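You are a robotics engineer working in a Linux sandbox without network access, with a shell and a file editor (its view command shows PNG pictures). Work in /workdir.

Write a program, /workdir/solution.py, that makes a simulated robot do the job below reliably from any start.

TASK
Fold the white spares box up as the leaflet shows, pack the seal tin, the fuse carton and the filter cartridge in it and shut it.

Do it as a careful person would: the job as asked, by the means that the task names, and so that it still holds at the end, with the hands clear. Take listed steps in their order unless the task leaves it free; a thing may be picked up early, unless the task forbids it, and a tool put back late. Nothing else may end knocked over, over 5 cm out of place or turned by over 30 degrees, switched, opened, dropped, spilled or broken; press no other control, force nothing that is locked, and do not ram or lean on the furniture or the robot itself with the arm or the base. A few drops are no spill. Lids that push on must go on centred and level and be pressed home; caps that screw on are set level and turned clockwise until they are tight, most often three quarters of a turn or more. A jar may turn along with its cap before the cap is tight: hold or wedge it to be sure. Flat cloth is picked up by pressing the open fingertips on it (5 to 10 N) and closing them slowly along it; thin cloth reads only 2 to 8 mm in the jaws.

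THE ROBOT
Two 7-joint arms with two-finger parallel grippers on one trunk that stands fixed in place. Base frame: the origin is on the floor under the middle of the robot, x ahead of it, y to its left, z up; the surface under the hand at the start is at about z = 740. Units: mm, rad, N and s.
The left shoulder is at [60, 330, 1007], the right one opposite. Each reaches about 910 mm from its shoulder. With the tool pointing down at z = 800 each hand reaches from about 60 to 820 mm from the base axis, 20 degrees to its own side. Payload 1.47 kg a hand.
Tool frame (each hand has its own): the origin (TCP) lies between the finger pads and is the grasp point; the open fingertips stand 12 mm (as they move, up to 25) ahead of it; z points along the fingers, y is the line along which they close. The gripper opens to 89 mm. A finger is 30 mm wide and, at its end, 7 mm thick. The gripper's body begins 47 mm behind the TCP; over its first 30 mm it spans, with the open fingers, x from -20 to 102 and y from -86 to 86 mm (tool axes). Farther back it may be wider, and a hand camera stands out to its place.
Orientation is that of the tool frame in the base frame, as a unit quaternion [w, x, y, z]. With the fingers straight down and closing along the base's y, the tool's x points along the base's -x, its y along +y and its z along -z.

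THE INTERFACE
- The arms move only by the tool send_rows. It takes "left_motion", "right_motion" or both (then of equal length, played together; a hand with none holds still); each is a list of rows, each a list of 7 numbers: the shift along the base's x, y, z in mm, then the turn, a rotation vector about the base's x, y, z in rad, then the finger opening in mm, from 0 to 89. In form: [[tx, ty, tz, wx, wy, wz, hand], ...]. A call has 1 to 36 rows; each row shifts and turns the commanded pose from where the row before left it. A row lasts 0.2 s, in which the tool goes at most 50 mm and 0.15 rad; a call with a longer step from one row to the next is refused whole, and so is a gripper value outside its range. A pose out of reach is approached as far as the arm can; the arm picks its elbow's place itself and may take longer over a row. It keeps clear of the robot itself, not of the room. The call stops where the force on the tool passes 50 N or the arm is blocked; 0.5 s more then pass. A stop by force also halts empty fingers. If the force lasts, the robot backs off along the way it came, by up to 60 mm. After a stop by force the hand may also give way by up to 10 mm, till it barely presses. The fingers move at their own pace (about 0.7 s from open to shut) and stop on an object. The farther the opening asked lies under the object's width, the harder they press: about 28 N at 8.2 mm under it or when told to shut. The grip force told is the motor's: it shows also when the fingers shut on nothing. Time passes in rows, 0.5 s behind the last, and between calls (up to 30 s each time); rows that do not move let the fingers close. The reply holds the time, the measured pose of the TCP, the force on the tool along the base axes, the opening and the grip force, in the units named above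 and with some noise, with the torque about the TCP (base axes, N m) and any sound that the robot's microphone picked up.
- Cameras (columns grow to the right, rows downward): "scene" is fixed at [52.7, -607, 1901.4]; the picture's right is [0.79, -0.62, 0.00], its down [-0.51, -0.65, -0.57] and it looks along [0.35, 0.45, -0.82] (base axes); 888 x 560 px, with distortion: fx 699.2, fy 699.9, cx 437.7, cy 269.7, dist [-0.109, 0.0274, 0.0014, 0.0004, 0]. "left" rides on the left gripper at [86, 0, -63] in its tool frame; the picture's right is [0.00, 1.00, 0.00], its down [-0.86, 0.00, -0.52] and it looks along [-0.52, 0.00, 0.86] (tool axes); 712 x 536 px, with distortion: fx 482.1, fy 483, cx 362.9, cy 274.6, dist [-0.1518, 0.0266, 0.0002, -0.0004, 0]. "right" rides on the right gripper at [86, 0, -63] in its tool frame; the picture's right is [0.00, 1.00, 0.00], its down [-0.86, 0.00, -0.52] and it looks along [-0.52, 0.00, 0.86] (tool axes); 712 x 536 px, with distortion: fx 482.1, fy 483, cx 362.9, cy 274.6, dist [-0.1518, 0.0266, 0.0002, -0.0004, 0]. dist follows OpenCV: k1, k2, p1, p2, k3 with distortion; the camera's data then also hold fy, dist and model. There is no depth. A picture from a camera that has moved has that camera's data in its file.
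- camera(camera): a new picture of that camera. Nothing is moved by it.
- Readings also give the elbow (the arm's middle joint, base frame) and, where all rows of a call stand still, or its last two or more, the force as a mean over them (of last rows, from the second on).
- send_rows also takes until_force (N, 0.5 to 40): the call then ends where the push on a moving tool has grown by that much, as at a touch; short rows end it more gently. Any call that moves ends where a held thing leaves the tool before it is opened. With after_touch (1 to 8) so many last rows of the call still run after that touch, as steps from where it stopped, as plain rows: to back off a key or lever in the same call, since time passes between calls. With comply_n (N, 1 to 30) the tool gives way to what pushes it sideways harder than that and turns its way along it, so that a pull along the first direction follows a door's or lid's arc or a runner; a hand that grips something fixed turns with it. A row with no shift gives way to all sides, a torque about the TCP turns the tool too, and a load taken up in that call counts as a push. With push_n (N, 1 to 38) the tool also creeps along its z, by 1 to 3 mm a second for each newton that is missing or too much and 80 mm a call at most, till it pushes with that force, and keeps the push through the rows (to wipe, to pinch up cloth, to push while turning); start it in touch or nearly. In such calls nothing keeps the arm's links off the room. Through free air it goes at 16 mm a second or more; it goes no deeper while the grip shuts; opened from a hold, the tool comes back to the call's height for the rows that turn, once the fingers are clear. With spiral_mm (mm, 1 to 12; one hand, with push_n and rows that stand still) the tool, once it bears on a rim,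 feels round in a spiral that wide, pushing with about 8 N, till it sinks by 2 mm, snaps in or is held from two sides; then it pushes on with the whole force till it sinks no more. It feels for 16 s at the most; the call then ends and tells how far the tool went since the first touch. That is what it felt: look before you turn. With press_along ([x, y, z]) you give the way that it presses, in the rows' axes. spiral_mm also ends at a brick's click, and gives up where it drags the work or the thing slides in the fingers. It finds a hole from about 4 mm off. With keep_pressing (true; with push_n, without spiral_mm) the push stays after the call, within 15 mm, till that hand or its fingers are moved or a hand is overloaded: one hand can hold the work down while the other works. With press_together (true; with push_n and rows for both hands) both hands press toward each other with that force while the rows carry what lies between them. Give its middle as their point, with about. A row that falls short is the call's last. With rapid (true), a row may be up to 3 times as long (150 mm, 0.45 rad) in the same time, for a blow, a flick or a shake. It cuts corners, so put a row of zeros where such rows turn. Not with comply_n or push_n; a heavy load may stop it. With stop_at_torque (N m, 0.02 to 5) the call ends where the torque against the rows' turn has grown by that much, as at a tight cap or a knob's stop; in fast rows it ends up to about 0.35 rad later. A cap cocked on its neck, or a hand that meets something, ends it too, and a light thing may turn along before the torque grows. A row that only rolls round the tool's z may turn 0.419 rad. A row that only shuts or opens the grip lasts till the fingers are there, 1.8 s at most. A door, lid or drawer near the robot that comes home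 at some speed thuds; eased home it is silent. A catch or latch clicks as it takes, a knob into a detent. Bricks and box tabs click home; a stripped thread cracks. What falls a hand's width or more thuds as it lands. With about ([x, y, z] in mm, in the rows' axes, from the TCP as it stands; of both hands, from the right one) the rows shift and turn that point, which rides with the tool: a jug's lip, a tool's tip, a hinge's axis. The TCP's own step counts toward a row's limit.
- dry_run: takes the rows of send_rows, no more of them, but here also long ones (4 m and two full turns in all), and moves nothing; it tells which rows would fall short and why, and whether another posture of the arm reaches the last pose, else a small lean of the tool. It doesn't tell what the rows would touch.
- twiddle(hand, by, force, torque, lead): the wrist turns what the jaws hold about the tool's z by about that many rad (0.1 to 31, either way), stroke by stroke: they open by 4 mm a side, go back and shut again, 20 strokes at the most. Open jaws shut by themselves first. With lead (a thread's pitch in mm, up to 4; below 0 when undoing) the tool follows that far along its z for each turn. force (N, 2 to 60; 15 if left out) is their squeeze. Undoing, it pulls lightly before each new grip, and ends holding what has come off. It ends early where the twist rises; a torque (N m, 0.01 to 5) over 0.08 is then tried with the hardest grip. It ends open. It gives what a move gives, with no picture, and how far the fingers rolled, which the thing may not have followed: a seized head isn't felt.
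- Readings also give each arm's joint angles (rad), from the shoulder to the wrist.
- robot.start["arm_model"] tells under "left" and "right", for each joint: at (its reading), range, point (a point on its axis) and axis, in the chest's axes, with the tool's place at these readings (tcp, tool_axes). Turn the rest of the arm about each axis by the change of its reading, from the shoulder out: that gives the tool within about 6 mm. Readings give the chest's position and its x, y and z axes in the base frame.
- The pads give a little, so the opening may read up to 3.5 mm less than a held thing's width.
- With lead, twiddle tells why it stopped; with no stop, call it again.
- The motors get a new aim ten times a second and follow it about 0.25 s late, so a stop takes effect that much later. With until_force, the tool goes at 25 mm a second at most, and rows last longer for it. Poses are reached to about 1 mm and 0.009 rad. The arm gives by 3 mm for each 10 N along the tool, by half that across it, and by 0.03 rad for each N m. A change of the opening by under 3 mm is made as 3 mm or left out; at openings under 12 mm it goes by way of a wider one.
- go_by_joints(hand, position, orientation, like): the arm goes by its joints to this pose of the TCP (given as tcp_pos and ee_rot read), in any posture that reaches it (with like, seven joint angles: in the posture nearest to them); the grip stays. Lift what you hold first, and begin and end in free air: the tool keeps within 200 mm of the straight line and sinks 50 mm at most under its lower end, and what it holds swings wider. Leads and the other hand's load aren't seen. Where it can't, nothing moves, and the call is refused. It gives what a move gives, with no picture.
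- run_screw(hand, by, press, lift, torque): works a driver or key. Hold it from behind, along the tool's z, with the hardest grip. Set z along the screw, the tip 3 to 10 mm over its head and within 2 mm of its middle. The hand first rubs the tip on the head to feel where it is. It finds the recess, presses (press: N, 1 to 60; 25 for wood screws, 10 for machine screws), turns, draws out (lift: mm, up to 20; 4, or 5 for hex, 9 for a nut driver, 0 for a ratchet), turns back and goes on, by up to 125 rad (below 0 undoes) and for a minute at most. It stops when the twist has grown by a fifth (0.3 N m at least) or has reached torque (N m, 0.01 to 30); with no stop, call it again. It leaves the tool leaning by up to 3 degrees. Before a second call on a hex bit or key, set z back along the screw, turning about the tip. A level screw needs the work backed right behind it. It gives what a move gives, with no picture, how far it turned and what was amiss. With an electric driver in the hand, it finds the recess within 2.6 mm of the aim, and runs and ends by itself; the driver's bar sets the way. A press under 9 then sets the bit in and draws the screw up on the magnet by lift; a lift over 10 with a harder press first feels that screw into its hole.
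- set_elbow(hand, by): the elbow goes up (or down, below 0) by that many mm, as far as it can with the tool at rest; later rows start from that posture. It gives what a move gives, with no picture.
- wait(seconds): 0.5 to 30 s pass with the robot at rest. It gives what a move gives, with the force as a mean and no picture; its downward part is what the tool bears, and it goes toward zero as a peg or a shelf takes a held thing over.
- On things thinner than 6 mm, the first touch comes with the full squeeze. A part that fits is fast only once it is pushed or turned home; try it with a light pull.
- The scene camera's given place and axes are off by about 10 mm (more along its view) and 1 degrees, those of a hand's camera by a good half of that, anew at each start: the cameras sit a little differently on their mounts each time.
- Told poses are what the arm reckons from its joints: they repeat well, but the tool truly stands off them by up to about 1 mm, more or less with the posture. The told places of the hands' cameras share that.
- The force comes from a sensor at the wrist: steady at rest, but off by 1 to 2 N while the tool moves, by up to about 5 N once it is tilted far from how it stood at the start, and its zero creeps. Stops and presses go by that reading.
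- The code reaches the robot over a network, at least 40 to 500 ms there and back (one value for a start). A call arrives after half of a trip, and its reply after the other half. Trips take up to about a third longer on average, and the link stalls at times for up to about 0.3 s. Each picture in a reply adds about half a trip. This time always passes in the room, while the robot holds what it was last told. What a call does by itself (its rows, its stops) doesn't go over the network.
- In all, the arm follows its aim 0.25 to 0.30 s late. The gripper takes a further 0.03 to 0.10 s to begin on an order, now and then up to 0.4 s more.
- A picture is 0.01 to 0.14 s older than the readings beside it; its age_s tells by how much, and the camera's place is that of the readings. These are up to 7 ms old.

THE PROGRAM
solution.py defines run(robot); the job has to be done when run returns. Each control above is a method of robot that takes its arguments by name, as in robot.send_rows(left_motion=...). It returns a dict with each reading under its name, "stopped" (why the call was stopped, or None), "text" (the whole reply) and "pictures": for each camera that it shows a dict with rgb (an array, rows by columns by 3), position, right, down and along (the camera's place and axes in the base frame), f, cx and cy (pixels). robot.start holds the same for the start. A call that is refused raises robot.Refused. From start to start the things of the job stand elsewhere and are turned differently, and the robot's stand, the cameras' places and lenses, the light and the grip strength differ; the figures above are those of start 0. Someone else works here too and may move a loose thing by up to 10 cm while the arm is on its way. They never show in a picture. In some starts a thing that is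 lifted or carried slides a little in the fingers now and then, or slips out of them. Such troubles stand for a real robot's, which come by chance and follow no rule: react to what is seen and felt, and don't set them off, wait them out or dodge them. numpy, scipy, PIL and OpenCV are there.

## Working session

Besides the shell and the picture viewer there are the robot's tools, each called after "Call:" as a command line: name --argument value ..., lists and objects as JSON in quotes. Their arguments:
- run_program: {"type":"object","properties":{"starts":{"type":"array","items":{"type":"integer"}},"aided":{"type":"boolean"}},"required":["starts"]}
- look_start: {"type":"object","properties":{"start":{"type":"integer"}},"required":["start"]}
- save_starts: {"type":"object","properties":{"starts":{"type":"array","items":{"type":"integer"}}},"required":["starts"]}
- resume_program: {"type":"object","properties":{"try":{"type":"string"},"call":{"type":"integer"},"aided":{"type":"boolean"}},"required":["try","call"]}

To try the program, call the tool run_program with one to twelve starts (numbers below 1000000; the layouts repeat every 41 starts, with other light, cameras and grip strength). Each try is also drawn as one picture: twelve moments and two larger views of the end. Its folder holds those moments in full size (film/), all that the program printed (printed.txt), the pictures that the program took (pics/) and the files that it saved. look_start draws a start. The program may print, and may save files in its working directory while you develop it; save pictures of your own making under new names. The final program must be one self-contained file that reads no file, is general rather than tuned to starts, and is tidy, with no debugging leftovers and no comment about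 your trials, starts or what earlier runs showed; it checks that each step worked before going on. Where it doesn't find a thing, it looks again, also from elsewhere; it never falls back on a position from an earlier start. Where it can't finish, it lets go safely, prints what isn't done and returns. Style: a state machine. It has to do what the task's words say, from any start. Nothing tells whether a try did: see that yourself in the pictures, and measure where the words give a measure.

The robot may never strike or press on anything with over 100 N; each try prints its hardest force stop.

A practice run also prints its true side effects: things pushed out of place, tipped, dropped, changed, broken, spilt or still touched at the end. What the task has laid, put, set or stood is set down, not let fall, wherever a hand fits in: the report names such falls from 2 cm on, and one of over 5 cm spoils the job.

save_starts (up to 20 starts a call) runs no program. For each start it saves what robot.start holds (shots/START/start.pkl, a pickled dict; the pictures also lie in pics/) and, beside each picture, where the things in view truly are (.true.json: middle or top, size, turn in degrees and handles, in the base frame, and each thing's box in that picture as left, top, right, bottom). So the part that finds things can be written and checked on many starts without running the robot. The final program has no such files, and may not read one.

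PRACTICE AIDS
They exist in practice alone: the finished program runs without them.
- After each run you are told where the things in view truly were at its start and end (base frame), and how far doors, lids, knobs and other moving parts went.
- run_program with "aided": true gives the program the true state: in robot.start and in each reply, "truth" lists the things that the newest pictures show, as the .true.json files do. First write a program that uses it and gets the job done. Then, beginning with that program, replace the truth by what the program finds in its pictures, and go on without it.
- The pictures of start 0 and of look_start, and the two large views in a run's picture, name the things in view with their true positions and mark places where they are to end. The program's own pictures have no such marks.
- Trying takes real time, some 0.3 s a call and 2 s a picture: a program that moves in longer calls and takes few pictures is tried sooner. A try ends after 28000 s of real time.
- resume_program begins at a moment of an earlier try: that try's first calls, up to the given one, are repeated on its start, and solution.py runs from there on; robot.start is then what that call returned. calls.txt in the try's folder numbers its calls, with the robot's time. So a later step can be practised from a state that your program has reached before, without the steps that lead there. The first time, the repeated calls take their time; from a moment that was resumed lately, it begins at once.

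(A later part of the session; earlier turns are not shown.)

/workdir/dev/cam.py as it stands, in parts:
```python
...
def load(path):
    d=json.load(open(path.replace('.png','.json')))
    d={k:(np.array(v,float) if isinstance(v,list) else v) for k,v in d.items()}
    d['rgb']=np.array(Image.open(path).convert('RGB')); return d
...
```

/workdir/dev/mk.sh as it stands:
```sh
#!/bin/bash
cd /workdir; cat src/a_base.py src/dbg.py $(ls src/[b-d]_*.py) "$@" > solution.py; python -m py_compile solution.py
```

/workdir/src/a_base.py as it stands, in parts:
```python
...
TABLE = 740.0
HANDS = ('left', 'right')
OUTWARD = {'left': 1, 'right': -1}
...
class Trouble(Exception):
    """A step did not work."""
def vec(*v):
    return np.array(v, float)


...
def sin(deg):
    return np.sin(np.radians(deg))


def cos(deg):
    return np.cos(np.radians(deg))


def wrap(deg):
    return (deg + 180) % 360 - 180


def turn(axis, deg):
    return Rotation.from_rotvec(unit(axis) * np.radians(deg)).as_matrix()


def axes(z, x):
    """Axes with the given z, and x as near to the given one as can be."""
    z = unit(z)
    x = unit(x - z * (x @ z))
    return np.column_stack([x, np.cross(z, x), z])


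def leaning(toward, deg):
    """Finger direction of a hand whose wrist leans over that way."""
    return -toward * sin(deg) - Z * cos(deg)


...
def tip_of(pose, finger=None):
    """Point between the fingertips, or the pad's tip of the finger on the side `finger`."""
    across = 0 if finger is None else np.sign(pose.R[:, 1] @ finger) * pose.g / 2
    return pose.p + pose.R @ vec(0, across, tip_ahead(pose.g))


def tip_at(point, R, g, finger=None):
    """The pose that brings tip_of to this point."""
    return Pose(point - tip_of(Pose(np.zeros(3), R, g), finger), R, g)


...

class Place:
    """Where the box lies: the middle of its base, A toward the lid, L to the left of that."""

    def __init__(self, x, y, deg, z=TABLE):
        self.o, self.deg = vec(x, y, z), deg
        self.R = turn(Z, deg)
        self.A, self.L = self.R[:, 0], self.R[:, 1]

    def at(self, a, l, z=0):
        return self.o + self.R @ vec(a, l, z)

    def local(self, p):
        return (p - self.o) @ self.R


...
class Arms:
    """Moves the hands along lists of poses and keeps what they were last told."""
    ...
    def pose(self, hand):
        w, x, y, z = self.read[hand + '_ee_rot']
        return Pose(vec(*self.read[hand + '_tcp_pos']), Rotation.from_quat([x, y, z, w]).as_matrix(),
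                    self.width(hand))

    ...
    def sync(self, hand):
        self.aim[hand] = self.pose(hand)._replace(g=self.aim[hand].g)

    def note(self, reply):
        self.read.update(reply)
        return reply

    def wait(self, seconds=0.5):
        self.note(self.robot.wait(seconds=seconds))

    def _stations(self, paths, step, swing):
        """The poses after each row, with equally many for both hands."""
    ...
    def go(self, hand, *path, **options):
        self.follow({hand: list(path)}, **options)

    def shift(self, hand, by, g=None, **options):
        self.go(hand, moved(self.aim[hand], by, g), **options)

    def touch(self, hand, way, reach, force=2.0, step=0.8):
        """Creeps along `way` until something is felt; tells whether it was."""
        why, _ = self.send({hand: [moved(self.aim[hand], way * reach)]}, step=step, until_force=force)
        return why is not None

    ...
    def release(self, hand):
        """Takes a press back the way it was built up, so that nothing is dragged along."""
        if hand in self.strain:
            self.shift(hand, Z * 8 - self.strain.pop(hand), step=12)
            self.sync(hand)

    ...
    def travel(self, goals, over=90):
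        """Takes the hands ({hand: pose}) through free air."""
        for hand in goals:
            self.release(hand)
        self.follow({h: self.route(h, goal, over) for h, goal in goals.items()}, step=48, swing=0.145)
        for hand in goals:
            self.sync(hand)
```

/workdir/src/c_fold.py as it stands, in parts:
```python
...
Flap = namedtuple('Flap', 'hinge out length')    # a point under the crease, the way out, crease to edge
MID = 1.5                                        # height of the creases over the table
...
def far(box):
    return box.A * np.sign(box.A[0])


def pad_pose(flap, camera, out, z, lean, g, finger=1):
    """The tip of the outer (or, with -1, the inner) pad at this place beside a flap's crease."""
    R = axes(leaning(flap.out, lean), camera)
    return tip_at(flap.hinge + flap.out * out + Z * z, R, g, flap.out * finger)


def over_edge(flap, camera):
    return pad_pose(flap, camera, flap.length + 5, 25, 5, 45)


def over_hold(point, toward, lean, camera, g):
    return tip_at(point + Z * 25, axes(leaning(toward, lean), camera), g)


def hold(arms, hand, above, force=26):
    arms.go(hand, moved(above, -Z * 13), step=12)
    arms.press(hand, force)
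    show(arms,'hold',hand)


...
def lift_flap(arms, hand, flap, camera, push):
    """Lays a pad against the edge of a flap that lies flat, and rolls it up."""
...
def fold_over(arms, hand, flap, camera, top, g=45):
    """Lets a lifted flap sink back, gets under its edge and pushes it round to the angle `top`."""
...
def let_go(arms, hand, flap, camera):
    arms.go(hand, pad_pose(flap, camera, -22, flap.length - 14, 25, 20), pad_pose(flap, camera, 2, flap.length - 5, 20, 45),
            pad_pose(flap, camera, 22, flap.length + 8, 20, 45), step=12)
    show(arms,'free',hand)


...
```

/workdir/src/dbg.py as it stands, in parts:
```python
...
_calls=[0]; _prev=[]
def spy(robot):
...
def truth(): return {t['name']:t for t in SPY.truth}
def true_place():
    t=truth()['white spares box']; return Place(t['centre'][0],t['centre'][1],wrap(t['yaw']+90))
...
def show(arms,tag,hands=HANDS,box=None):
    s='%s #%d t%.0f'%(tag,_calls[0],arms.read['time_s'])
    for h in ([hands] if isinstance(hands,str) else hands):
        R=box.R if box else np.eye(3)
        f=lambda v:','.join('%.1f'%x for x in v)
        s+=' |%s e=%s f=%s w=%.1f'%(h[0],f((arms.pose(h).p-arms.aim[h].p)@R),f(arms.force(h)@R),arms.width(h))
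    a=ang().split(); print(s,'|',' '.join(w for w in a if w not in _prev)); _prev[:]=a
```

Call:
resume_program --try "029_start0" --call 116 --aided true

```text
start 0: the program ran to its end; ended at 355 s after 53 calls; force stops 0; side effects: spares box lid is still touched; picture: runs/030_start0/film.png
truly, at the start (base frame, mm): white spares box middle [449.0, 150.0, 741.0], turned -84.0 degrees; seal tin middle [550.0, -46.0, 750.0], turned 47.0 degrees; white spares box inside top [450.0, 151.0, 743.0], turned -84.0 degrees; fuse carton middle [438.0, -118.0, 750.0], turned -50.0 degrees; filter cartridge middle [510.0, -211.0, 750.0], turned -146.0 degrees; white spares box front wall middle [357.0, 141.0, 741.0], turned to -0.0 degrees (shut 90.0, open 0.0); white spares box left side middle [438.0, 257.0, 741.0], turned to -0.0 degrees (shut 90.0, open 0.0); white spares box back wall middle [540.0, 160.0, 741.0], turned to -0.0 degrees (shut 90.0, open 0.0); white spares box wall top middle [328.0, 138.0, 741.0], turned to -0.0 degrees (shut 90.0, open 0.0); white spares box right side middle [460.0, 44.0, 741.0], turned to -0.0 degrees (shut 90.0, open 0.0); white spares box left front ear middle [346.0, 247.0, 741.0], turned to -0.0 degrees (shut 90.0, open 0.0); white spares box inner wall middle [300.0, 135.0, 741.0], turned to -0.0 degrees (shut 90.0, open 0.0); white spares box right front ear middle [368.0, 35.0, 741.0], turned to -0.0 degrees (shut 90.0, open 0.0); white spares box left back ear middle [529.0, 266.0, 741.0], turned to 0.0 degrees (shut 90.0, open 0.0); white spares box right back ear middle [551.0, 53.0, 741.0], turned to 0.0 degrees (shut 90.0, open 0.0); white spares box lid middle [627.0, 169.0, 741.0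], turned to -0.0 degrees (shut 90.0, open 0.0)
truly, at the end (base frame, mm): white spares box middle [449.0, 152.0, 742.0], turned -83.0 degrees; seal tin middle [550.0, -46.0, 750.0], turned 47.0 degrees; white spares box inside top [450.0, 152.0, 743.0], turned -83.0 degrees; filter cartridge middle [510.0, -211.0, 750.0], turned -146.0 degrees; white spares box lid middle [627.0, 174.0, 741.0], turned to 0.2 degrees (shut 90.0, open 0.0); white spares box left lid wing middle [620.0, 251.0, 760.0], turned to 88.5 degrees (shut 90.0, open 0.0); white spares box back wall middle [540.0, 163.0, 741.0], turned to -0.1 degrees (shut 90.0, open 0.0); white spares box left back ear middle [510.0, 213.0, 766.0], turned to 79.6 degrees (shut 90.0, open 0.0); white spares box right lid wing middle [639.0, 97.0, 760.0], turned to 87.9 degrees (shut 90.0, open 0.0); white spares box right back ear middle [522.0, 108.0, 766.0], turned to 81.9 degrees (shut 90.0, open 0.0); white spares box lid flap middle [708.0, 183.0, 741.0], turned to 0.1 degrees (shut 90.0, open 0.0); white spares box left side middle [439.0, 232.0, 767.0], turned to 91.3 degrees (shut 90.0, open 0.0); white spares box right side middle [458.0, 72.0, 767.0], turned to 91.3 degrees (shut 90.0, open 0.0); white spares box inner wall middle [389.0, 145.0, 768.0], turned to 91.4 degrees (shut 90.0, open 0.0); worn seal middle [512.0, 388.0, 745.0], turned 90.0 degrees; white spares box wall top middle [386.0, 145.0, 793.0], turned to 87.8 degrees (shut 90.0, open 0.0)
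truly, parts that move: white spares box front wall turns from 90 (shut) to 0 (open) degrees: -0 at the start, -0 to 90.6 on the way, 89.4 at the end; white spares box left side turns from 90 (shut) to 0 (open) degrees: -0 at the start, -0 to 91.7 on the way, 91.3 at the end; white spares box back wall turns from 90 (shut) to 0 (open) degrees: -0 at the start, -0.1 to 0.4 on the way, -0.1 at the end; white spares box wall top turns from 90 (shut) to 0 (open) degrees: -0 at the start, -0 to 87.8 on the way, 87.8 at the end; white spares box right side turns from 90 (shut) to 0 (open) degrees: -0 at the start, -0 to 91.7 on the way, 91.3 at the end; white spares box left front ear turns from 90 (shut) to 0 (open) degrees: -0 at the start, -0 to -0 on the way, -0 at the end; white spares box inner wall turns from 90 (shut) to 0 (open) degrees: -0 at the start, -0 to 108.5 on the way, 91.4 at the end; white spares box right front ear turns from 90 (shut) to 0 (open) degrees: -0 at the start, -0 to 90.1 on the way, 89.6 at the end
start #3 t253 |l e=0.0,0.0,0.0 f=-0.1,-0.7,2.6 w=73.7 |r e=-0.1,0.1,-0.1 f=0.2,0.3,0.7 w=0.0 | FW=89 IW=91 LBE=79 LS=92 RBE=88 RFE=90 RS=92 WT=88 @447,151,7
hold #9 t266 |r e=0.0,0.0,0.0 f=-0.6,0.4,24.2 w=52.6 | LBE=80 LS=91 RBE=82 @447,152,7
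edge r34.5 z0.7 #14 t274 |l e=-0.2,8.5,-0.3 f=-2.7,8.3,1.4 w=46.8 | @448,152,7
lifted #15 t277 |l e=0.4,9.2,1.1 f=-2.7,9.7,4.2 w=47.2 | LLW=40 @448,152,6
sunk #16 t279 |l e=0.6,-0.0,0.0 f=0.1,-0.7,0.1 w=45.2 | LLW=16
over #18 t286 |l e=0.5,0.9,1.4 f=1.6,0.4,2.4 w=13.7 | LLW=170 RS=91
free #19 t288 |l e=0.2,0.5,0.6 f=0.6,-0.9,0.1 w=45.2 | LLW=88
   STOP 21 stopped in row 3 (right hand): the held thing left the tool; the commanded pose is now the
hold #27 t302 |l e=0.0,0.0,0.0 f=-1.6,-0.7,24.5 w=52.6 | @447,152,6
edge r34.2 z0.8 #32 t311 |r e=1.8,-7.5,-0.6 f=-1.5,-9.3,2.7 w=46.0 | @448,152,7
lifted #33 t314 |r e=2.8,-7.8,0.8 f=-1.0,-9.6,3.1 w=46.0 | RLW=40
sunk #34 t316 |r e=0.4,-0.9,-0.7 f=0.0,-0.2,0.1 w=44.1 | RLW=15
over #36 t323 |r e=0.5,-1.3,1.0 f=0.7,-1.8,2.8 w=13.7 | RLW=170 @449,152,7
free #37 t326 |r e=0.8,-1.8,-1.0 f=0.2,-0.2,0.4 w=45.2 | RLW=88
edge r15.8 z-3.0 #47 t341 |r e=-50.4,-57.7,80.3 f=0.0,-0.1,0.5 w=45.2 | 
lifted #48 t344 |r e=-52.6,-60.2,74.7 f=0.1,0.1,0.5 w=45.2 | 
sunk #49 t345 |r e=-86.0,-65.7,84.6 f=0.1,-0.1,0.4 w=45.2 | 
over #51 t352 |r e=-86.9,-67.6,87.8 f=0.2,-0.1,0.4 w=14.4 | WT=88
free #52 t354 |r e=-96.7,-70.0,82.3 f=0.2,0.0,0.3 w=44.5 |
```

```bash
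cd /workdir && python - <<'E'
import pickle
with open('runs/030_start0/log.pkl','rb') as fh:
    L=[]
    while True:
        try: L.append(pickle.load(fh))
        except EOFError: break
for n,name,kw,r in L[36:44]:
    print(n,name,{k:v for k,v in r.items() if k!='truth' and not k.startswith(('chest','left_','right_m','right_g'))})
import glob
s=pickle.load(open('shots/0/start.pkl','rb'))
for j in s['arm_model']['right']: print(j, s['arm_model']['right'][j]) if not isinstance(j,dict) else print(j)
E
```

```text
37 send_rows {'stopped': None, 'time_s': 325.7, 'right_tcp_pos': [644.5, 86.5, 820.1], 'right_ee_rot': [-0.175, 0.983, 0.052, -0.007], 'right_wrist_force': [0.2, -0.2, 0.4], 'right_width': 45.2, 'right_joint angles': [0.532, 0.935, 0.003, 1.126, 0.387, 0.963, 0.225], 'right_elbow': [290.1, -194.1, 1137.9], "right joints allow a turn about the tool's z of": [2.967, -3.665]}
38 camera {'stopped': None, 'taken': ''}
39 send_rows {'stopped': None, 'time_s': 328.4, 'right_tcp_pos': [662.8, 106.3, 851.9], 'right_ee_rot': [-0.12, 0.979, -0.161, -0.041], 'right_wrist_force': [0.1, 0.4, 0.5], 'right_width': 45.6, 'right_joint angles': [0.565, 1.312, -0.08, 0.332, 0.319, 1.41, 0.838], 'right_elbow': [313.0, -175.0, 1031.0], 'right hand out of reach, approached as far as the arm can': 'row 5 (row 5: the arm is stretched; short by 8.0 mm and 0.105 rad)', "right joints allow a turn about the tool's z of": [2.269, -4.014]}
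40 camera {'stopped': None, 'taken': ''}
41 send_rows {'stopped': None, 'time_s': 330.0, 'right_tcp_pos': [663.2, 107.0, 849.7], 'right_ee_rot': [-0.118, 0.977, -0.17, -0.041], 'right_wrist_force': [0.5, 0.0, 0.2], 'right_width': 45.2, 'right_joint angles': [0.571, 1.292, -0.082, 0.374, 0.316, 1.389, 0.852], 'right_elbow': [312.0, -174.0, 1037.0], 'right hand out of reach, approached as far as the arm can': 'row 1 (row 1: the arm is stretched; short by 10.0 mm and 0.087 rad)', "right joints allow a turn about the tool's z of": [2.269, -4.014]}
42 send_rows {'stopped': None, 'time_s': 332.7, 'right_tcp_pos': [662.8, 107.0, 842.7], 'right_ee_rot': [-0.117, 0.978, -0.169, -0.042], 'right_wrist_force': [0.3, 0.0, 0.3], 'right_width': 45.2, 'right_joint angles': [0.564, 1.248, -0.028, 0.475, 0.265, 1.332, 0.848], 'right_elbow': [310.0, -174.1, 1049.9], "right joints allow a turn about the tool's z of": [2.269, -4.014]}
43 send_rows {'stopped': None, 'time_s': 334.6, 'right_tcp_pos': [652.1, 105.7, 842.2], 'right_ee_rot': [-0.117, 0.977, -0.17, -0.042], 'right_wrist_force': [0.3, 0.2, -0.1], 'right_width': 45.2, 'right_joint angles': [0.579, 1.093, -0.033, 0.757, 0.279, 1.206, 0.822], 'right_elbow': [298.9, -176.1, 1095.1], "right joints allow a turn about the tool's z of": [2.269, -4.189]}
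44 send_rows {'stopped': None, 'time_s': 336.1, 'right_tcp_pos': [646.6, 105.0, 842.2], 'right_ee_rot': [-0.118, 0.978, -0.17, -0.042], 'right_wrist_force': [0.0, -0.1, 0.4], 'right_width': 45.2, 'right_joint angles': [0.586, 1.049, -0.033, 0.838, 0.283, 1.171, 0.815], 'right_elbow': [293.8, -177.1, 1108.1], "right joints allow a turn about the tool's z of": [2.269, -4.189]}
at [1.34635, -0.65572, -0.79133, 2.1958, -0.45221, 1.45456, -2.41519]
range [[-3.05433, 3.05433], [-2.02458, 2.05949], [-3.05433, 3.05433], [-0.05236, 3.15905], [-3.05433, 3.05433], [-1.65806, 3.10669], [-3.05433, 3.05433]]
point [[60.0, -330.0, 0.0], [60.0, -330.0, 0.0], [20.2, -504.2, 232.2], [63.2, -483.9, 254.7], [345.9, -277.8, 284.2], [345.9, -277.8, 284.2], [402.7, -227.4, 187.2]]
axis [[0.0, 0.0, 1.0], [-0.9749, 0.2225, 0.0], [-0.1357, -0.5944, 0.7926], [-0.5598, 0.7061, 0.4336], [0.7423, 0.6599, -0.1162], [-0.6645, 0.7473, -0.0004], [0.0001, -0.0005, -1.0]]
slides [False, False, False, False, False, False, False]
tcp [402.7, -227.5, 37.4]
tool_axes [[-1.0, -0.0004, -0.0001], [-0.0004, 1.0, -0.0005], [0.0001, -0.0005, -1.0]]
```

View /workdir/runs/030_start0/film.png

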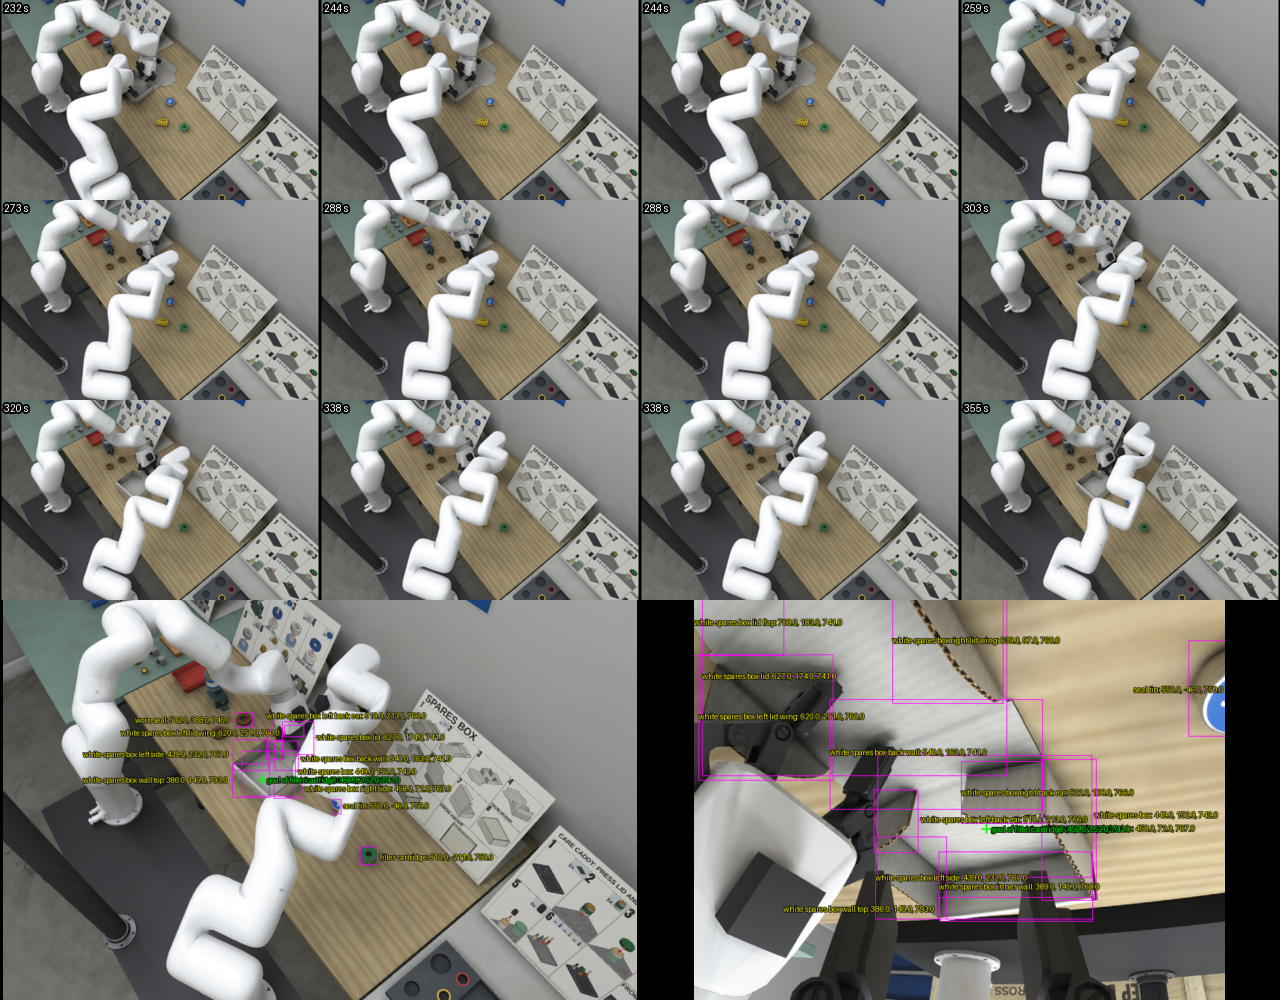

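```bash
cd /workdir && cat dev/layouts.py; ls dev tmp
```

```text
import json,glob,numpy as np,cv2
half=[(-174.5,0),(-174.5,75),(-124,81),(-121,84),(-121,119),(-103,129),(0,131),(103,129),(121,119),(121,84),(123,76),(139,99),(168,118),(214,118),(230,76),(237,71),(279,60),(279,0)]
out=np.array(half+[(a,-l) for a,l in half[::-1]])
W=np.full((5*270,6*300,3),255,np.uint8)
for s in range(30):
    T={}
    for f in glob.glob(f'shots/{s}/pics/*.true.json'):
        d=json.load(open(f)); d=d if isinstance(d,list) else d.get('things',d)
        for t in d: T[t['name']]=t
    im=np.full((270,300,3),245,np.uint8)
    P=lambda x,y:(int(150-(y-50)*0.27),int(270-(x-100)*0.27))
    cv2.line(im,P(100,0),P(1100,0),(200,200,200),1)
    for x in (300,500,700,900): cv2.line(im,P(x,-600),P(x,700),(220,220,220),1)
    b=T.get('white spares box')
    if b:
        th=np.radians(b['yaw']+90); R=np.array([[np.cos(th),-np.sin(th)],[np.sin(th),np.cos(th)]])
        q=out@R.T+b['centre'][:2]; cv2.polylines(im,[np.array([P(*v) for v in q])],True,(0,0,0),1)
        cv2.putText(im,f"{s}: {b['centre'][0]:.0f},{b['centre'][1]:.0f},{(b['yaw']+90+180)%360-180:.0f}",(3,12),0,0.42,(0,0,0))
    for n,t in T.items():
        if n.startswith('white spares') or 'centre' not in t: continue
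        col={'seal tin':(255,0,0),'fuse carton':(0,190,220),'filter cartridge':(0,160,0)}.get(n,(90,90,160))
        sz=t.get('size',[30,30]); c=t['centre']; th=np.radians(t.get('yaw',0)); R=np.array([[np.cos(th),-np.sin(th)],[np.sin(th),np.cos(th)]])
        q=np.array([[1,1],[1,-1],[-1,-1],[-1,1]])*np.array(sz[:2])/2@R.T+c[:2]
        cv2.polylines(im,[np.array([P(*v) for v in q])],True,col,1)
    cv2.rectangle(im,(0,0),(299,269),(0,0,0),1)
    W[s//6*270:s//6*270+270,s%6*300:s%6*300+300]=im
cv2.imwrite('tmp/layouts.png',W)
dev:
cam.py
clear.py
e1.py
e2.py
e3.py
e4.py
e5.py
e6.py
e7.py
geo.py
layouts.py
lg.py
lib.py
m.py
mk.sh
ops.py
r.py

tmp:
a.png
b.png
h0.png
h1.png
h2.png
h3.png
h4.png
h5.png
h6.png
h7.png
h8.png
layouts.png
leaf.png
m.png
r009.png
r012.png
r014.png
rect000.png
rect003.png
rect006.png
scenes0.png
scenes12.png
scenes18.png
scenes24.png
scenes6.png
```

View /workdir/tmp/layouts.png

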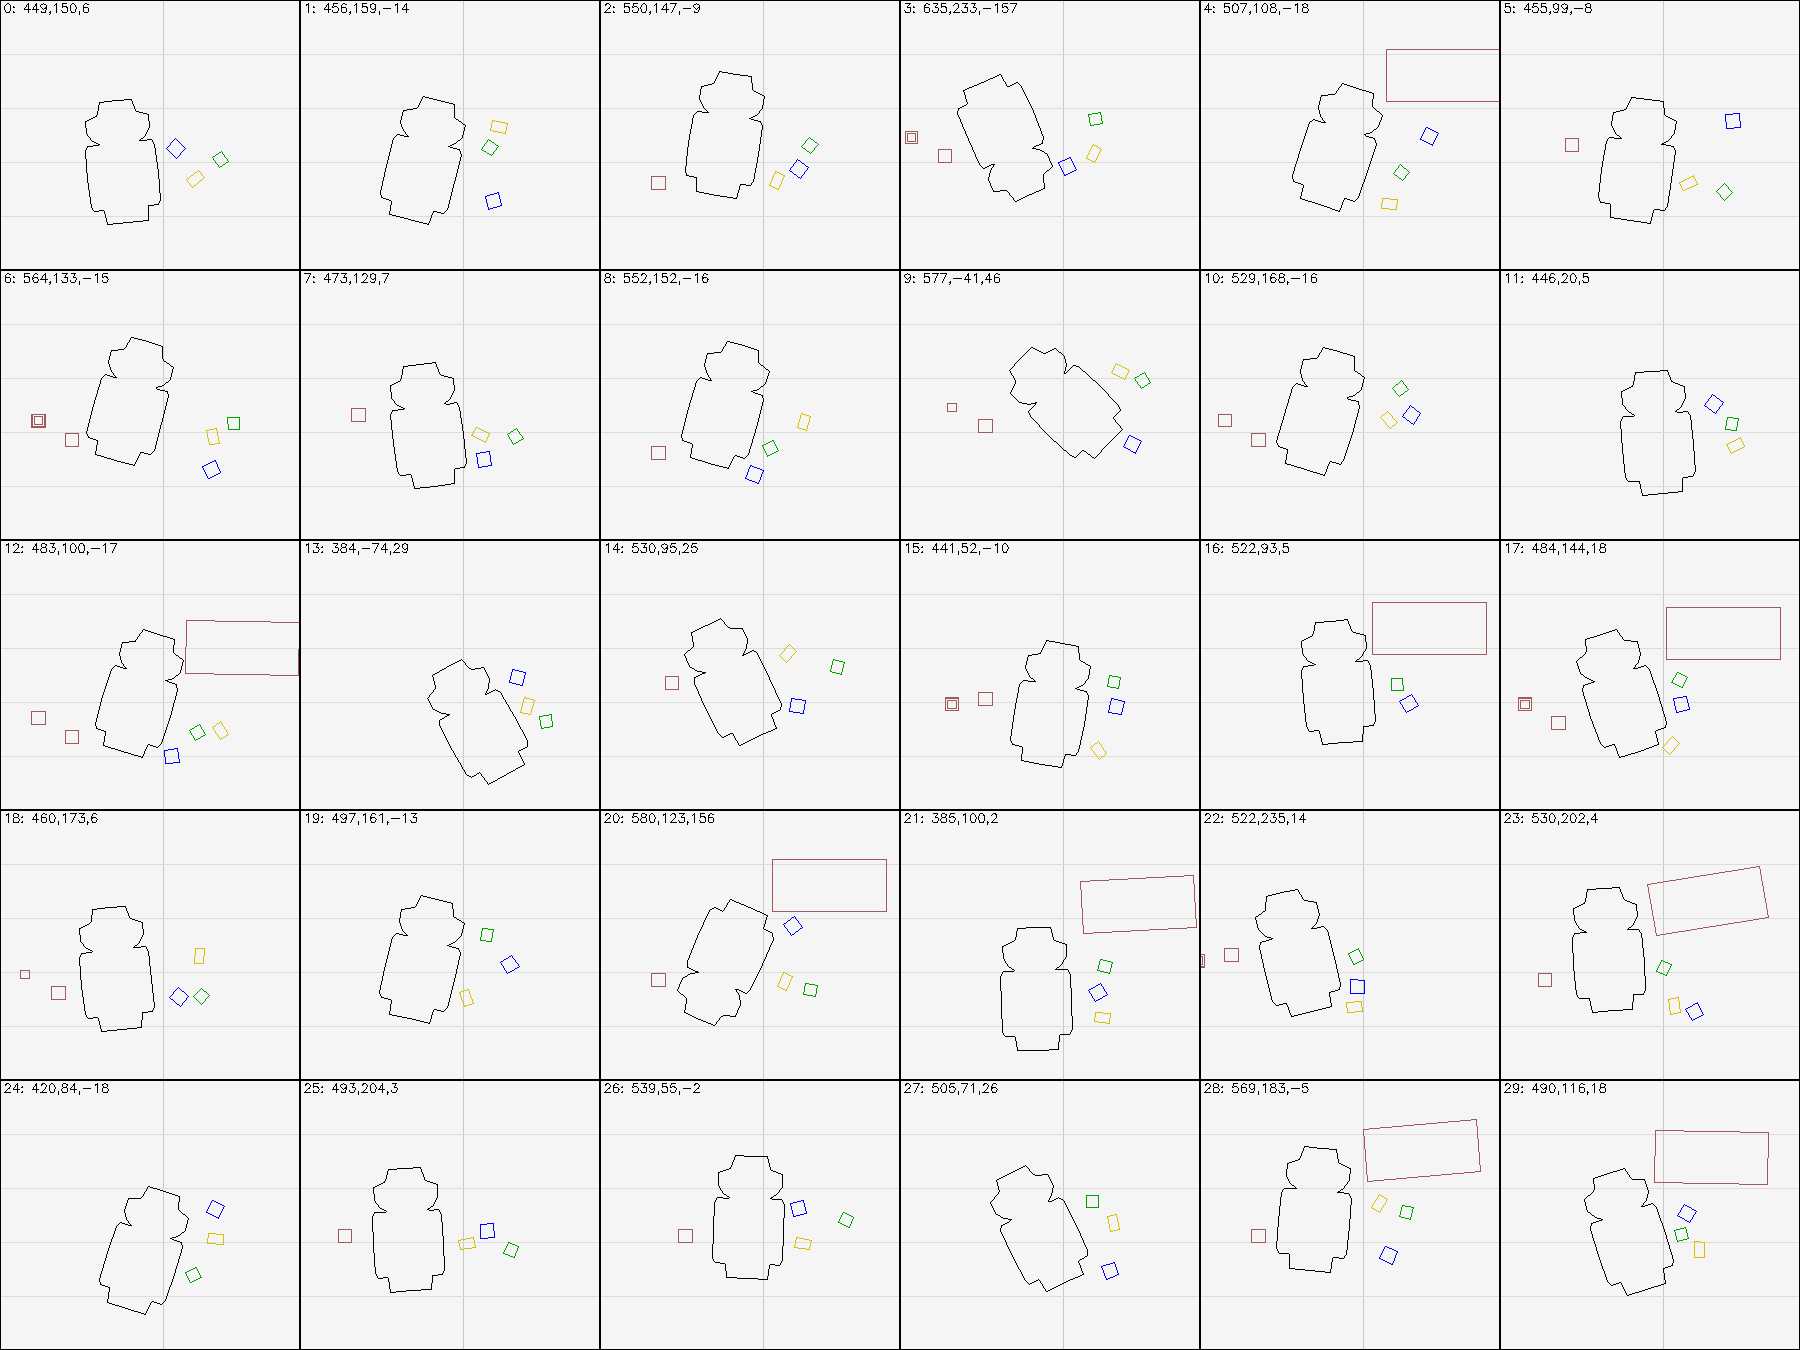

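```bash
cd /workdir && python - <<'E'
s=open('src/a_base.py').read()
s=s.replace('''        self.read.update(reply)
        return reply
''','''        self.read.update(reply)
        for hand in HANDS:
            if any(key.startswith(hand + ' hand out of reach') for key in reply):
                self.sync(hand)
                raise Trouble('the %s hand cannot reach there' % hand)
        return reply
''')
s=s.replace('''class Place:''','''def stretch(hand, pose):
    """Distance from shoulder to wrist that a pose takes; the arm has 649 mm."""
    arm = pose.p - 247 * pose.R[:, 2] - vec(60, 330 * OUTWARD[hand], 1007)
    along = arm @ pose.R[:, 2]
    return np.hypot(along, np.sqrt(arm @ arm - along ** 2) - 76)


class Place:''')
open('src/a_base.py','w').write(s)
E
cat > src/d_lid.py <<'E'


# ---------------------------------------------------------------- the lid

def on_front_wall(box, z, g):
    return tip_at(box.at(-62.5, 0, z), axes(-Z, -box.L), g)


def pinch_front(arms, hand, box):
    arms.go(hand, on_front_wall(box, 31, 32), step=12)
    arms.go(hand, on_front_wall(box, 31, 0), rest=3)
    show(arms,'pinch',hand,box)


def unpinch(arms, hand):
    arms.shift(hand, 0 * Z, 32, rest=1)
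    arms.shift(hand, Z * 40, step=20)


def stick(box, a, z, lean):
    """Shut fingers, with the edge of their tip that faces the front wall at this place."""
    R = axes(leaning(box.A, lean), far_side(box))
    return tip_at(box.at(a, 0, z) + R[:, 1] * np.sign(R[:, 1] @ box.A) * 7, R, 0)


def far_side(box):
    return box.L * np.sign(box.L[0])


def behind_lid(box, t, r):
    """Fingertips on the outside of the lid, r from its crease, when it has swung by t degrees."""
    wall = min(t, 90)
    lean = np.interp(t, [20, 50, 90, 160], [45, 45, 30, 10])
    a = 66.5 + 51 * cos(wall) + r * cos(t) + MID * sin(t)
    z = MID + 51 * sin(wall) + r * sin(t) - MID * cos(t)
    if t + lean < 90:
        under = 119.5 - r
        a, z = a + under * (cos(t) - sin(lean)), z + under * (sin(t) - cos(lean))
    return stick(box, a, z, lean)
E
cat >> dev/e7.py <<'E'
SPOTS={'seal tin':(-14,33,50),'fuse carton':(34,0,56),'filter cartridge':(-14,-36,44)}
def pack(robot,arms):
    hand='right'; box=true_place()
    arms.travel({'left':tip_at(vec(400,330,950),axes(-Z,X),60),'right':tip_at(vec(430,-150,950),axes(-Z,X),60)})
    robot.camera(camera=hand); T=truth()
    for name,(a,l,w) in SPOTS.items():
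        t=T[name]; p=vec(*t['centre'][:2],TABLE)
        cam=X if name!='fuse carton' else turn(Z,t['yaw']+90)@X
        R=axes(-Z,cam*np.sign(cam[0]))
        arms.travel({hand:tip_at(p+Z*35,R,w+22)})
        arms.go(hand,tip_at(p+Z*7,R,w)._replace(g=w+22),step=12)
        arms.shift(hand,0*Z,w-9,rest=3)
        show(arms,'grip '+name,hand)
        R=axes(-Z,far(box))
        arms.travel({hand:tip_at(box.at(a,l,70),R,w)._replace(g=w-9)})
        arms.go(hand,tip_at(box.at(a,l,14),R,w)._replace(g=w-9),step=12)
        arms.touch(hand,-Z,7)
        show(arms,'down z%.1f'%box.local(tip_of(arms.pose(hand)))[2],hand)
        arms.shift(hand,0*Z,w+6,rest=1)
        arms.shift(hand,Z*70,step=20)
    robot.camera(camera=hand); T=truth()
    for n in SPOTS: print(n,true_place().local(vec(*T[n]['centre'])).round(1))
def turn_box(robot,arms,goal):
    box=true_place(); hand='right'
    arms.travel({hand:on_front_wall(box,70,32)}); pinch_front(arms,hand,box)
    path=[]
    for t in np.linspace(0,1,10)[1:]:
        o=box.o+(goal.o-box.o)*t
        path.append(on_front_wall(Place(o[0],o[1],box.deg+wrap(goal.deg-box.deg)*t),31,0))
    arms.go(hand,*path,step=12,swing=0.07)
    show(arms,'turned',hand)
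    unpinch(arms,hand); robot.camera(camera=hand)
def creases(robot,arms):
    box=true_place()
    above=over_hold(box.at(135,0,0),-box.A,30,-box.A,56)
    for k,(flap,cam,top) in enumerate([(Flap(box.at(191,75),box.L,43.5),box.A,172),(Flap(box.at(191,-75),-box.L,43.5),box.A,172),(Flap(box.at(237,0),box.A,42),far_side(box),182)]):
        if k==0:
            arms.travel({'left':over_edge(flap,cam),'right':above}); hold(arms,'right',above)
        else: arms.travel({'left':over_edge(flap,cam)})
        lift_flap(arms,'left',flap,cam,10)
        fold_over(arms,'left',flap,cam,top); let_go(arms,'left',flap,cam)
        robot.camera(camera='left')
E
cat > dev/r.py <<'E'

def run(robot):
    robot=spy(robot); arms=Arms(robot)
    arms.strain={'right':vec(-4,-4,-12),'left':-Z*5}
    arms.release('right'); arms.release('left')
    robot.camera(camera='left'); show(arms,'start')
    pack(robot,arms); print('MARK',_calls[0])
    turn_box(robot,arms,Place(450,20,90)); print('MARK',_calls[0])
    creases(robot,arms)
E
dev/mk.sh dev/e7.py dev/r.py
```

```text
(no output)
```

Call:
resume_program --try "029_start0" --call 116 --aided true

```text
start 0: the program ran to its end; ended at 409 s after 72 calls; force stops 0; side effects: spares box lid is still touched; picture: runs/031_start0/film.png
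truly, at the start (base frame, mm): white spares box middle [449.0, 150.0, 741.0], turned -84.0 degrees; seal tin middle [550.0, -46.0, 750.0], turned 47.0 degrees; white spares box inside top [450.0, 151.0, 743.0], turned -84.0 degrees; fuse carton middle [438.0, -118.0, 750.0], turned -50.0 degrees; filter cartridge middle [510.0, -211.0, 750.0], turned -146.0 degrees; white spares box front wall middle [357.0, 141.0, 741.0], turned to -0.0 degrees (shut 90.0, open 0.0); white spares box left side middle [438.0, 257.0, 741.0], turned to -0.0 degrees (shut 90.0, open 0.0); white spares box back wall middle [540.0, 160.0, 741.0], turned to -0.0 degrees (shut 90.0, open 0.0); white spares box wall top middle [328.0, 138.0, 741.0], turned to -0.0 degrees (shut 90.0, open 0.0); white spares box right side middle [460.0, 44.0, 741.0], turned to -0.0 degrees (shut 90.0, open 0.0); white spares box left front ear middle [346.0, 247.0, 741.0], turned to -0.0 degrees (shut 90.0, open 0.0); white spares box inner wall middle [300.0, 135.0, 741.0], turned to -0.0 degrees (shut 90.0, open 0.0); white spares box right front ear middle [368.0, 35.0, 741.0], turned to -0.0 degrees (shut 90.0, open 0.0); white spares box left back ear middle [529.0, 266.0, 741.0], turned to 0.0 degrees (shut 90.0, open 0.0); white spares box right back ear middle [551.0, 53.0, 741.0], turned to 0.0 degrees (shut 90.0, open 0.0); white spares box lid middle [627.0, 169.0, 741.0], turned to -0.0 degrees (shut 90.0, open 0.0)
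truly, at the end (base frame, mm): white spares box middle [451.0, 19.0, 741.0], turned 0.0 degrees; seal tin middle [419.0, 6.0, 753.0], turned 137.0 degrees; white spares box inside top [451.0, 21.0, 743.0], turned 0.0 degrees; fuse carton middle [451.0, 53.0, 753.0], turned 0.0 degrees; filter cartridge middle [487.0, 5.0, 753.0], turned -55.0 degrees; white spares box back wall middle [451.0, 112.0, 741.0], turned to -0.1 degrees (shut 90.0, open 0.0); white spares box lid flap middle [450.0, 259.0, 763.0], turned to 92.9 degrees (shut 90.0, open 0.0); white spares box lid middle [451.0, 199.0, 741.0], turned to 0.2 degrees (shut 90.0, open 0.0); white spares box left back ear middle [398.0, 88.0, 766.0], turned to 79.0 degrees (shut 90.0, open 0.0); white spares box right back ear middle [504.0, 87.0, 766.0], turned to 81.8 degrees (shut 90.0, open 0.0); white spares box left lid wing middle [374.0, 201.0, 760.0], turned to 90.7 degrees (shut 90.0, open 0.0); white spares box right lid wing middle [527.0, 202.0, 760.0], turned to 90.6 degrees (shut 90.0, open 0.0); worn seal middle [422.0, 388.0, 745.0], turned 90.0 degrees; white spares box right side middle [532.0, 20.0, 767.0], turned to 91.3 degrees (shut 90.0, open 0.0); white spares box left side middle [370.0, 19.0, 767.0], turned to 91.3 degrees (shut 90.0, open 0.0); white spares box wall top middle [452.0, -44.0, 793.0], turned to 87.2 degrees (shut 90.0, open 0.0)
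truly, parts that move: white spares box front wall turns from 90 (shut) to 0 (open) degrees: -0 at the start, -0 to 90.5 on the way, 89.4 at the end; white spares box left side turns from 90 (shut) to 0 (open) degrees: -0 at the start, -0 to 91.5 on the way, 91.3 at the end; white spares box back wall turns from 90 (shut) to 0 (open) degrees: -0 at the start, -0.1 to 0.1 on the way, -0.1 at the end; white spares box wall top turns from 90 (shut) to 0 (open) degrees: -0 at the start, -0 to 88 on the way, 87.2 at the end; white spares box right side turns from 90 (shut) to 0 (open) degrees: -0 at the start, -0 to 91.5 on the way, 91.3 at the end; white spares box left front ear turns from 90 (shut) to 0 (open) degrees: -0 at the start, -0 to -0 on the way, -0 at the end; white spares box inner wall turns from 90 (shut) to 0 (open) degrees: -0 at the start, -0 to 92.5 on the way, 92 at the end; white spares box right front ear turns from 90 (shut) to 0 (open) degrees: -0 at the start, -0 to 90 on the way, 89.6 at the end
start #3 t253 |l e=0.0,0.0,0.0 f=0.0,-0.7,2.6 w=74.1 |r e=-0.2,0.1,-0.1 f=0.2,0.3,0.5 w=0.0 | FW=89 IW=91 LBE=78 LS=92 RBE=88 RFE=90 RS=92 WT=88 @446,151,7
grip seal tin #8 t265 |r e=-0.5,0.5,0.5 f=0.2,0.0,0.8 w=49.1 | RBE=82
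down z10.4 #11 t272 |r e=0.7,-0.3,0.0 f=0.5,0.3,0.9 w=49.1 | FW=89 LBE=79 WT=88
grip fuse carton #16 t282 |r e=0.2,0.1,0.1 f=0.4,0.1,0.8 w=56.2 | 
down z10.4 #19 t289 |r e=-0.0,0.1,0.0 f=0.2,0.2,1.2 w=56.2 | FW=90
grip filter cartridge #24 t299 |r e=0.3,-0.4,-0.4 f=0.5,0.2,0.5 w=42.1 | 
down z9.5 #27 t308 |r e=-0.4,0.5,0.0 f=0.3,-0.2,0.7 w=42.1 | RBE=82 RS=92
seal tin [-13.1  32.8  13. ]
fuse carton [34.2 -0.2 13. ]
filter cartridge [-14.4 -35.5  13. ]
MARK 30
pinch #33 t319 |r e=-0.1,-1.1,0.3 f=0.2,-0.2,0.4 w=9.8 | IW=92 LS=91 RFE=90 @447,151,7
turned #34 t326 |r e=0.1,-0.7,0.6 f=0.0,0.3,0.3 w=9.8 | @449,20,90
MARK 37
hold #41 t339 |r e=0.0,0.0,0.0 f=-1.4,0.9,23.0 w=57.3 | WT=87 @450,21,90
edge r38.8 z0.8 #45 t345 |l e=-4.4,-0.0,-0.8 f=-10.6,0.2,6.6 w=46.8 | RS=91
lifted #46 t348 |l e=-4.5,0.4,-1.2 f=-11.7,0.4,5.7 w=46.8 | LLW=42 @451,21,90
sunk #47 t350 |l e=0.1,-0.8,-0.3 f=-0.2,-0.9,-0.1 w=44.5 | LLW=16
over #49 t358 |l e=-1.0,0.1,1.1 f=-4.3,-1.1,6.1 w=14.0 | LLW=172
free #50 t360 |l e=0.5,-0.0,-0.0 f=-0.1,-0.8,-0.4 w=44.9 | LLW=91
edge r37.2 z0.7 #55 t369 |l e=6.3,0.6,3.0 f=9.4,0.5,-0.3 w=46.8 | RLW=5
lifted #56 t372 |l e=4.9,0.5,3.4 f=6.5,0.2,2.2 w=46.4 | RLW=48
sunk #57 t374 |l e=0.0,-0.1,0.1 f=-0.1,-1.1,0.1 w=44.9 | RLW=20
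over #59 t381 |l e=1.2,-0.2,1.6 f=1.9,-1.3,4.1 w=14.0 | RLW=172
free #60 t383 |l e=-0.3,0.3,-0.2 f=-0.4,-0.9,-0.3 w=44.9 | RLW=91
edge r37.8 z1.0 #66 t394 |l e=1.2,5.7,0.0 f=0.4,9.3,0.2 w=46.4 | @451,20,90
lifted #67 t397 |l e=1.7,5.4,1.6 f=-3.2,9.0,5.5 w=46.4 | LF=46 @451,19,90
sunk #68 t399 |l e=1.1,-0.4,0.1 f=0.0,-0.8,0.2 w=44.5 | LF=19
over #70 t406 |l e=1.5,4.9,4.2 f=-3.2,7.1,12.0 w=14.4 | LF=172
free #71 t408 |l e=1.1,0.9,-0.1 f=0.2,-0.9,0.3 w=45.2 | LF=93
```

```bash
cd /workdir && tail -1 runs/031_start0/calls.txt; cat >> dev/e7.py <<'E'
def lid_up(robot,arms):
    box=true_place(); cam=far_side(box)
    lid=Flap(box.at(66.5,0),box.A,172)
    arms.travel({'right':on_front_wall(box,70,32),'left':pad_pose(lid,cam,177,55,5,45)}); pinch_front(arms,'right',box)
    floor,free=lift_flap(arms,'left',lid,cam,5)
    arms.go('left',pad_pose(lid,cam,172*cos(50)+15,172*sin(50)+10,15,70),pad_pose(lid,cam,165,135,15,70),step=15)
    show(arms,'sunk','left',box)
    arms.travel({'left':stick(box,262,60,45)},over=130)
    arms.go('left',stick(box,250,14,45),behind_lid(box,10,100),step=15)
    show(arms,'under','left',box)
    for w in ([20,30,40],[50,60,70],[80,90,100]):
        arms.go('left',*(behind_lid(box,t,100) for t in w),step=14)
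        show(arms,'lid%d'%w[-1],HANDS,box)
    arms.shift('right',0*Z,32,rest=1)
    arms.go('right',on_front_wall(box,65,32),tip_at(box.at(-150,0,80),axes(leaning(-box.A,30),-box.L),0),step=20)
    robot.camera(camera='right'); print('MARK',_calls[0])
def lid_down(robot,arms):
    box=true_place()
    for w in ([110,120,130],[140,150],[155],[160],[165],[170],[175],[180],[183]):
        arms.go('left',*(behind_lid(box,t,np.interp(t,[100,150],[100,106])) for t in w),step=6)
        show(arms,'lid%d'%w[-1],'left',box)
        if w[-1] in (150,160,183): robot.camera(camera='right')
    arms.shift('left',Z*40,step=6)
    show(arms,'off','left',box)
    arms.wait(3); robot.camera(camera='right')
    show(arms,'off','left',box)
E
cat > dev/r.py <<'E'

def run(robot):
    robot=spy(robot); arms=Arms(robot)
    arms.strain={'right':vec(0,0,-15)}
    lid_up(robot,arms); lid_down(robot,arms)
E
dev/mk.sh dev/e7.py dev/r.py
```

```text
188 408.4 s camera
```

Call:
resume_program --try "031_start0" --call 188 --aided true

```text
start 0: the program ran to its end; ended at 471 s after 32 calls; force stops 0; side effects: none; picture: runs/032_start0/film.png
truly, at the start (base frame, mm): white spares box middle [449.0, 150.0, 741.0], turned -84.0 degrees; seal tin middle [550.0, -46.0, 750.0], turned 47.0 degrees; white spares box inside top [450.0, 151.0, 743.0], turned -84.0 degrees; fuse carton middle [438.0, -118.0, 750.0], turned -50.0 degrees; filter cartridge middle [510.0, -211.0, 750.0], turned -146.0 degrees; white spares box front wall middle [357.0, 141.0, 741.0], turned to -0.0 degrees (shut 90.0, open 0.0); white spares box left side middle [438.0, 257.0, 741.0], turned to -0.0 degrees (shut 90.0, open 0.0); white spares box back wall middle [540.0, 160.0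, 741.0], turned to -0.0 degrees (shut 90.0, open 0.0); white spares box wall top middle [328.0, 138.0, 741.0], turned to -0.0 degrees (shut 90.0, open 0.0); white spares box right side middle [460.0, 44.0, 741.0], turned to -0.0 degrees (shut 90.0, open 0.0); white spares box left front ear middle [346.0, 247.0, 741.0], turned to -0.0 degrees (shut 90.0, open 0.0); white spares box inner wall middle [300.0, 135.0, 741.0], turned to -0.0 degrees (shut 90.0, open 0.0); white spares box right front ear middle [368.0, 35.0, 741.0], turned to -0.0 degrees (shut 90.0, open 0.0); white spares box left back ear middle [529.0, 266.0, 741.0], turned to 0.0 degrees (shut 90.0, open 0.0); white spares box right back ear middle [551.0, 53.0, 741.0], turned to 0.0 degrees (shut 90.0, open 0.0); white spares box lid middle [627.0, 169.0, 741.0], turned to -0.0 degrees (shut 90.0, open 0.0)
truly, at the end (base frame, mm): white spares box middle [451.0, 20.0, 742.0], turned 0.0 degrees; seal tin middle [418.0, 6.0, 753.0], turned 138.0 degrees; fuse carton middle [450.0, 54.0, 753.0], turned 0.0 degrees; filter cartridge middle [486.0, 6.0, 753.0], turned -55.0 degrees; white spares box wall top middle [451.0, -43.0, 793.0], turned to 86.5 degrees (shut 90.0, open 0.0); white spares box inner wall middle [451.0, -39.0, 768.0], turned to 92.7 degrees (shut 90.0, open 0.0); white spares box front wall middle [451.0, -46.0, 767.0], turned to 89.4 degrees (shut 90.0, open 0.0); white spares box right side middle [532.0, 21.0, 767.0], turned to 90.5 degrees (shut 90.0, open 0.0); white spares box left side middle [369.0, 20.0, 767.0], turned to 89.9 degrees (shut 90.0, open 0.0); white spares box right back ear middle [503.0, 88.0, 767.0], turned to 82.0 degrees (shut 90.0, open 0.0); white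 spares box left back ear middle [397.0, 89.0, 767.0], turned to 79.5 degrees (shut 90.0, open 0.0); white spares box back wall middle [450.0, 113.0, 742.0], turned to -0.5 degrees (shut 90.0, open 0.0); white spares box lid middle [450.0, 192.0, 771.0], turned to 29.4 degrees (shut 90.0, open 0.0); white spares box right lid wing middle [527.0, 186.0, 789.0], turned to 90.6 degrees (shut 90.0, open 0.0); white spares box left lid wing middle [373.0, 185.0, 789.0], turned to 90.7 degrees (shut 90.0, open 0.0); white spares box lid flap middle [450.0, 234.0, 819.0], turned to 93.0 degrees (shut 90.0, open 0.0)
truly, parts that move: white spares box front wall turns from 90 (shut) to 0 (open) degrees: -0 at the start, -0 to 90.5 on the way, 89.4 at the end; white spares box left side turns from 90 (shut) to 0 (open) degrees: -0 at the start, -0 to 91.5 on the way, 89.9 at the end; white spares box back wall turns from 90 (shut) to 0 (open) degrees: -0 at the start, -0.5 to 0.1 on the way, -0.5 at the end; white spares box wall top turns from 90 (shut) to 0 (open) degrees: -0 at the start, -0 to 88 on the way, 86.5 at the end; white spares box right side turns from 90 (shut) to 0 (open) degrees: -0 at the start, -0 to 91.5 on the way, 90.5 at the end; white spares box left front ear turns from 90 (shut) to 0 (open) degrees: -0 at the start, -0 to -0 on the way, -0 at the end; white spares box inner wall turns from 90 (shut) to 0 (open) degrees: -0 at the start, -0 to 93.6 on the way, 92.7 at the end; white spares box right front ear turns from 90 (shut) to 0 (open) degrees: -0 at the start, -0 to 90 on the way, 89.6 at the end
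pinch #4 t418 |r e=0.2,0.5,-0.3 f=0.3,-0.6,1.0 w=9.8 | FW=90 IW=93 LLW=91 LS=91 LF=93 RBE=82 RFE=90 RLW=91 RS=91 WT=87 @451,20,90
edge r168.9 z0.8 #7 t424 |l e=0.5,3.2,-0.6 f=0.2,5.2,1.0 w=46.4 | @451,17,90
lifted #8 t431 |l e=0.1,-0.2,0.2 f=0.2,-0.8,0.1 w=45.2 | LBE=80 LS=90 lid=8 RBE=82 RS=90 @451,20,90
sunk #9 t432 |l e=0.3,0.1,-0.3 f=-1.3,-0.2,0.2 w=70.6 | 
under #11 t437 |l e=7.6,-1.8,1.3 f=12.2,-1.2,2.8 w=0.0 | IW=94 LLW=91 lid=10 LF=127 @452,13,90
lid40 #12 t440 |l e=0.6,-0.7,1.0 f=2.1,-2.0,2.6 w=0.0 |r e=-2.4,0.2,-0.4 f=-3.6,0.2,1.5 w=9.8 | lid=51 LF=94 RBE=82 @451,17,90
lid70 #13 t442 |l e=-0.7,-0.2,0.3 f=0.1,-0.7,0.0 w=0.0 |r e=0.1,0.7,-0.4 f=-0.5,-0.4,0.4 w=9.8 | IW=93 lid=73 @451,20,90 TILT1
lid100 #14 t444 |l e=-1.0,-0.3,-0.0 f=-0.9,-0.5,0.4 w=0.0 |r e=0.1,0.7,-0.5 f=0.4,-0.6,0.4 w=9.8 | LBE=80 LF=93
MARK 17
lid130 #18 t452 |l e=-0.8,-0.2,0.2 f=-0.8,-0.6,0.5 w=0.0 | FW=89 LLW=91 lid=29 WT=86
lid150 #19 t454 |l e=0.3,0.1,0.8 f=-0.9,-0.2,0.3 w=0.0 | 
lid155 #21 t456 |l e=-0.4,-0.2,-0.1 f=-0.8,-0.1,0.5 w=0.0 | 
lid160 #22 t457 |l e=-0.8,-0.6,0.3 f=-0.9,-0.1,0.2 w=0.0 | 
lid165 #24 t459 |l e=0.0,0.0,0.4 f=-1.1,-0.2,0.3 w=0.0 | 
lid170 #25 t460 |l e=-0.6,0.1,-0.1 f=-1.0,-0.1,0.2 w=0.0 | 
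lid175 #26 t462 |l e=-0.8,-0.0,0.3 f=-1.0,-0.0,0.2 w=0.0 | 
lid180 #27 t463 |l e=-0.5,-0.1,0.4 f=-0.9,-0.4,0.5 w=0.0 | 
lid183 #28 t464 |l e=-0.3,-0.3,0.9 f=-1.2,-0.3,0.4 w=0.0 | 
off #30 t467 |l e=-0.3,0.1,0.2 f=-0.7,-0.1,0.2 w=0.0 | 
off #32 t470 |l e=-0.3,-0.1,0.3 f=-1.0,0.1,0.2 w=0.0 |
```

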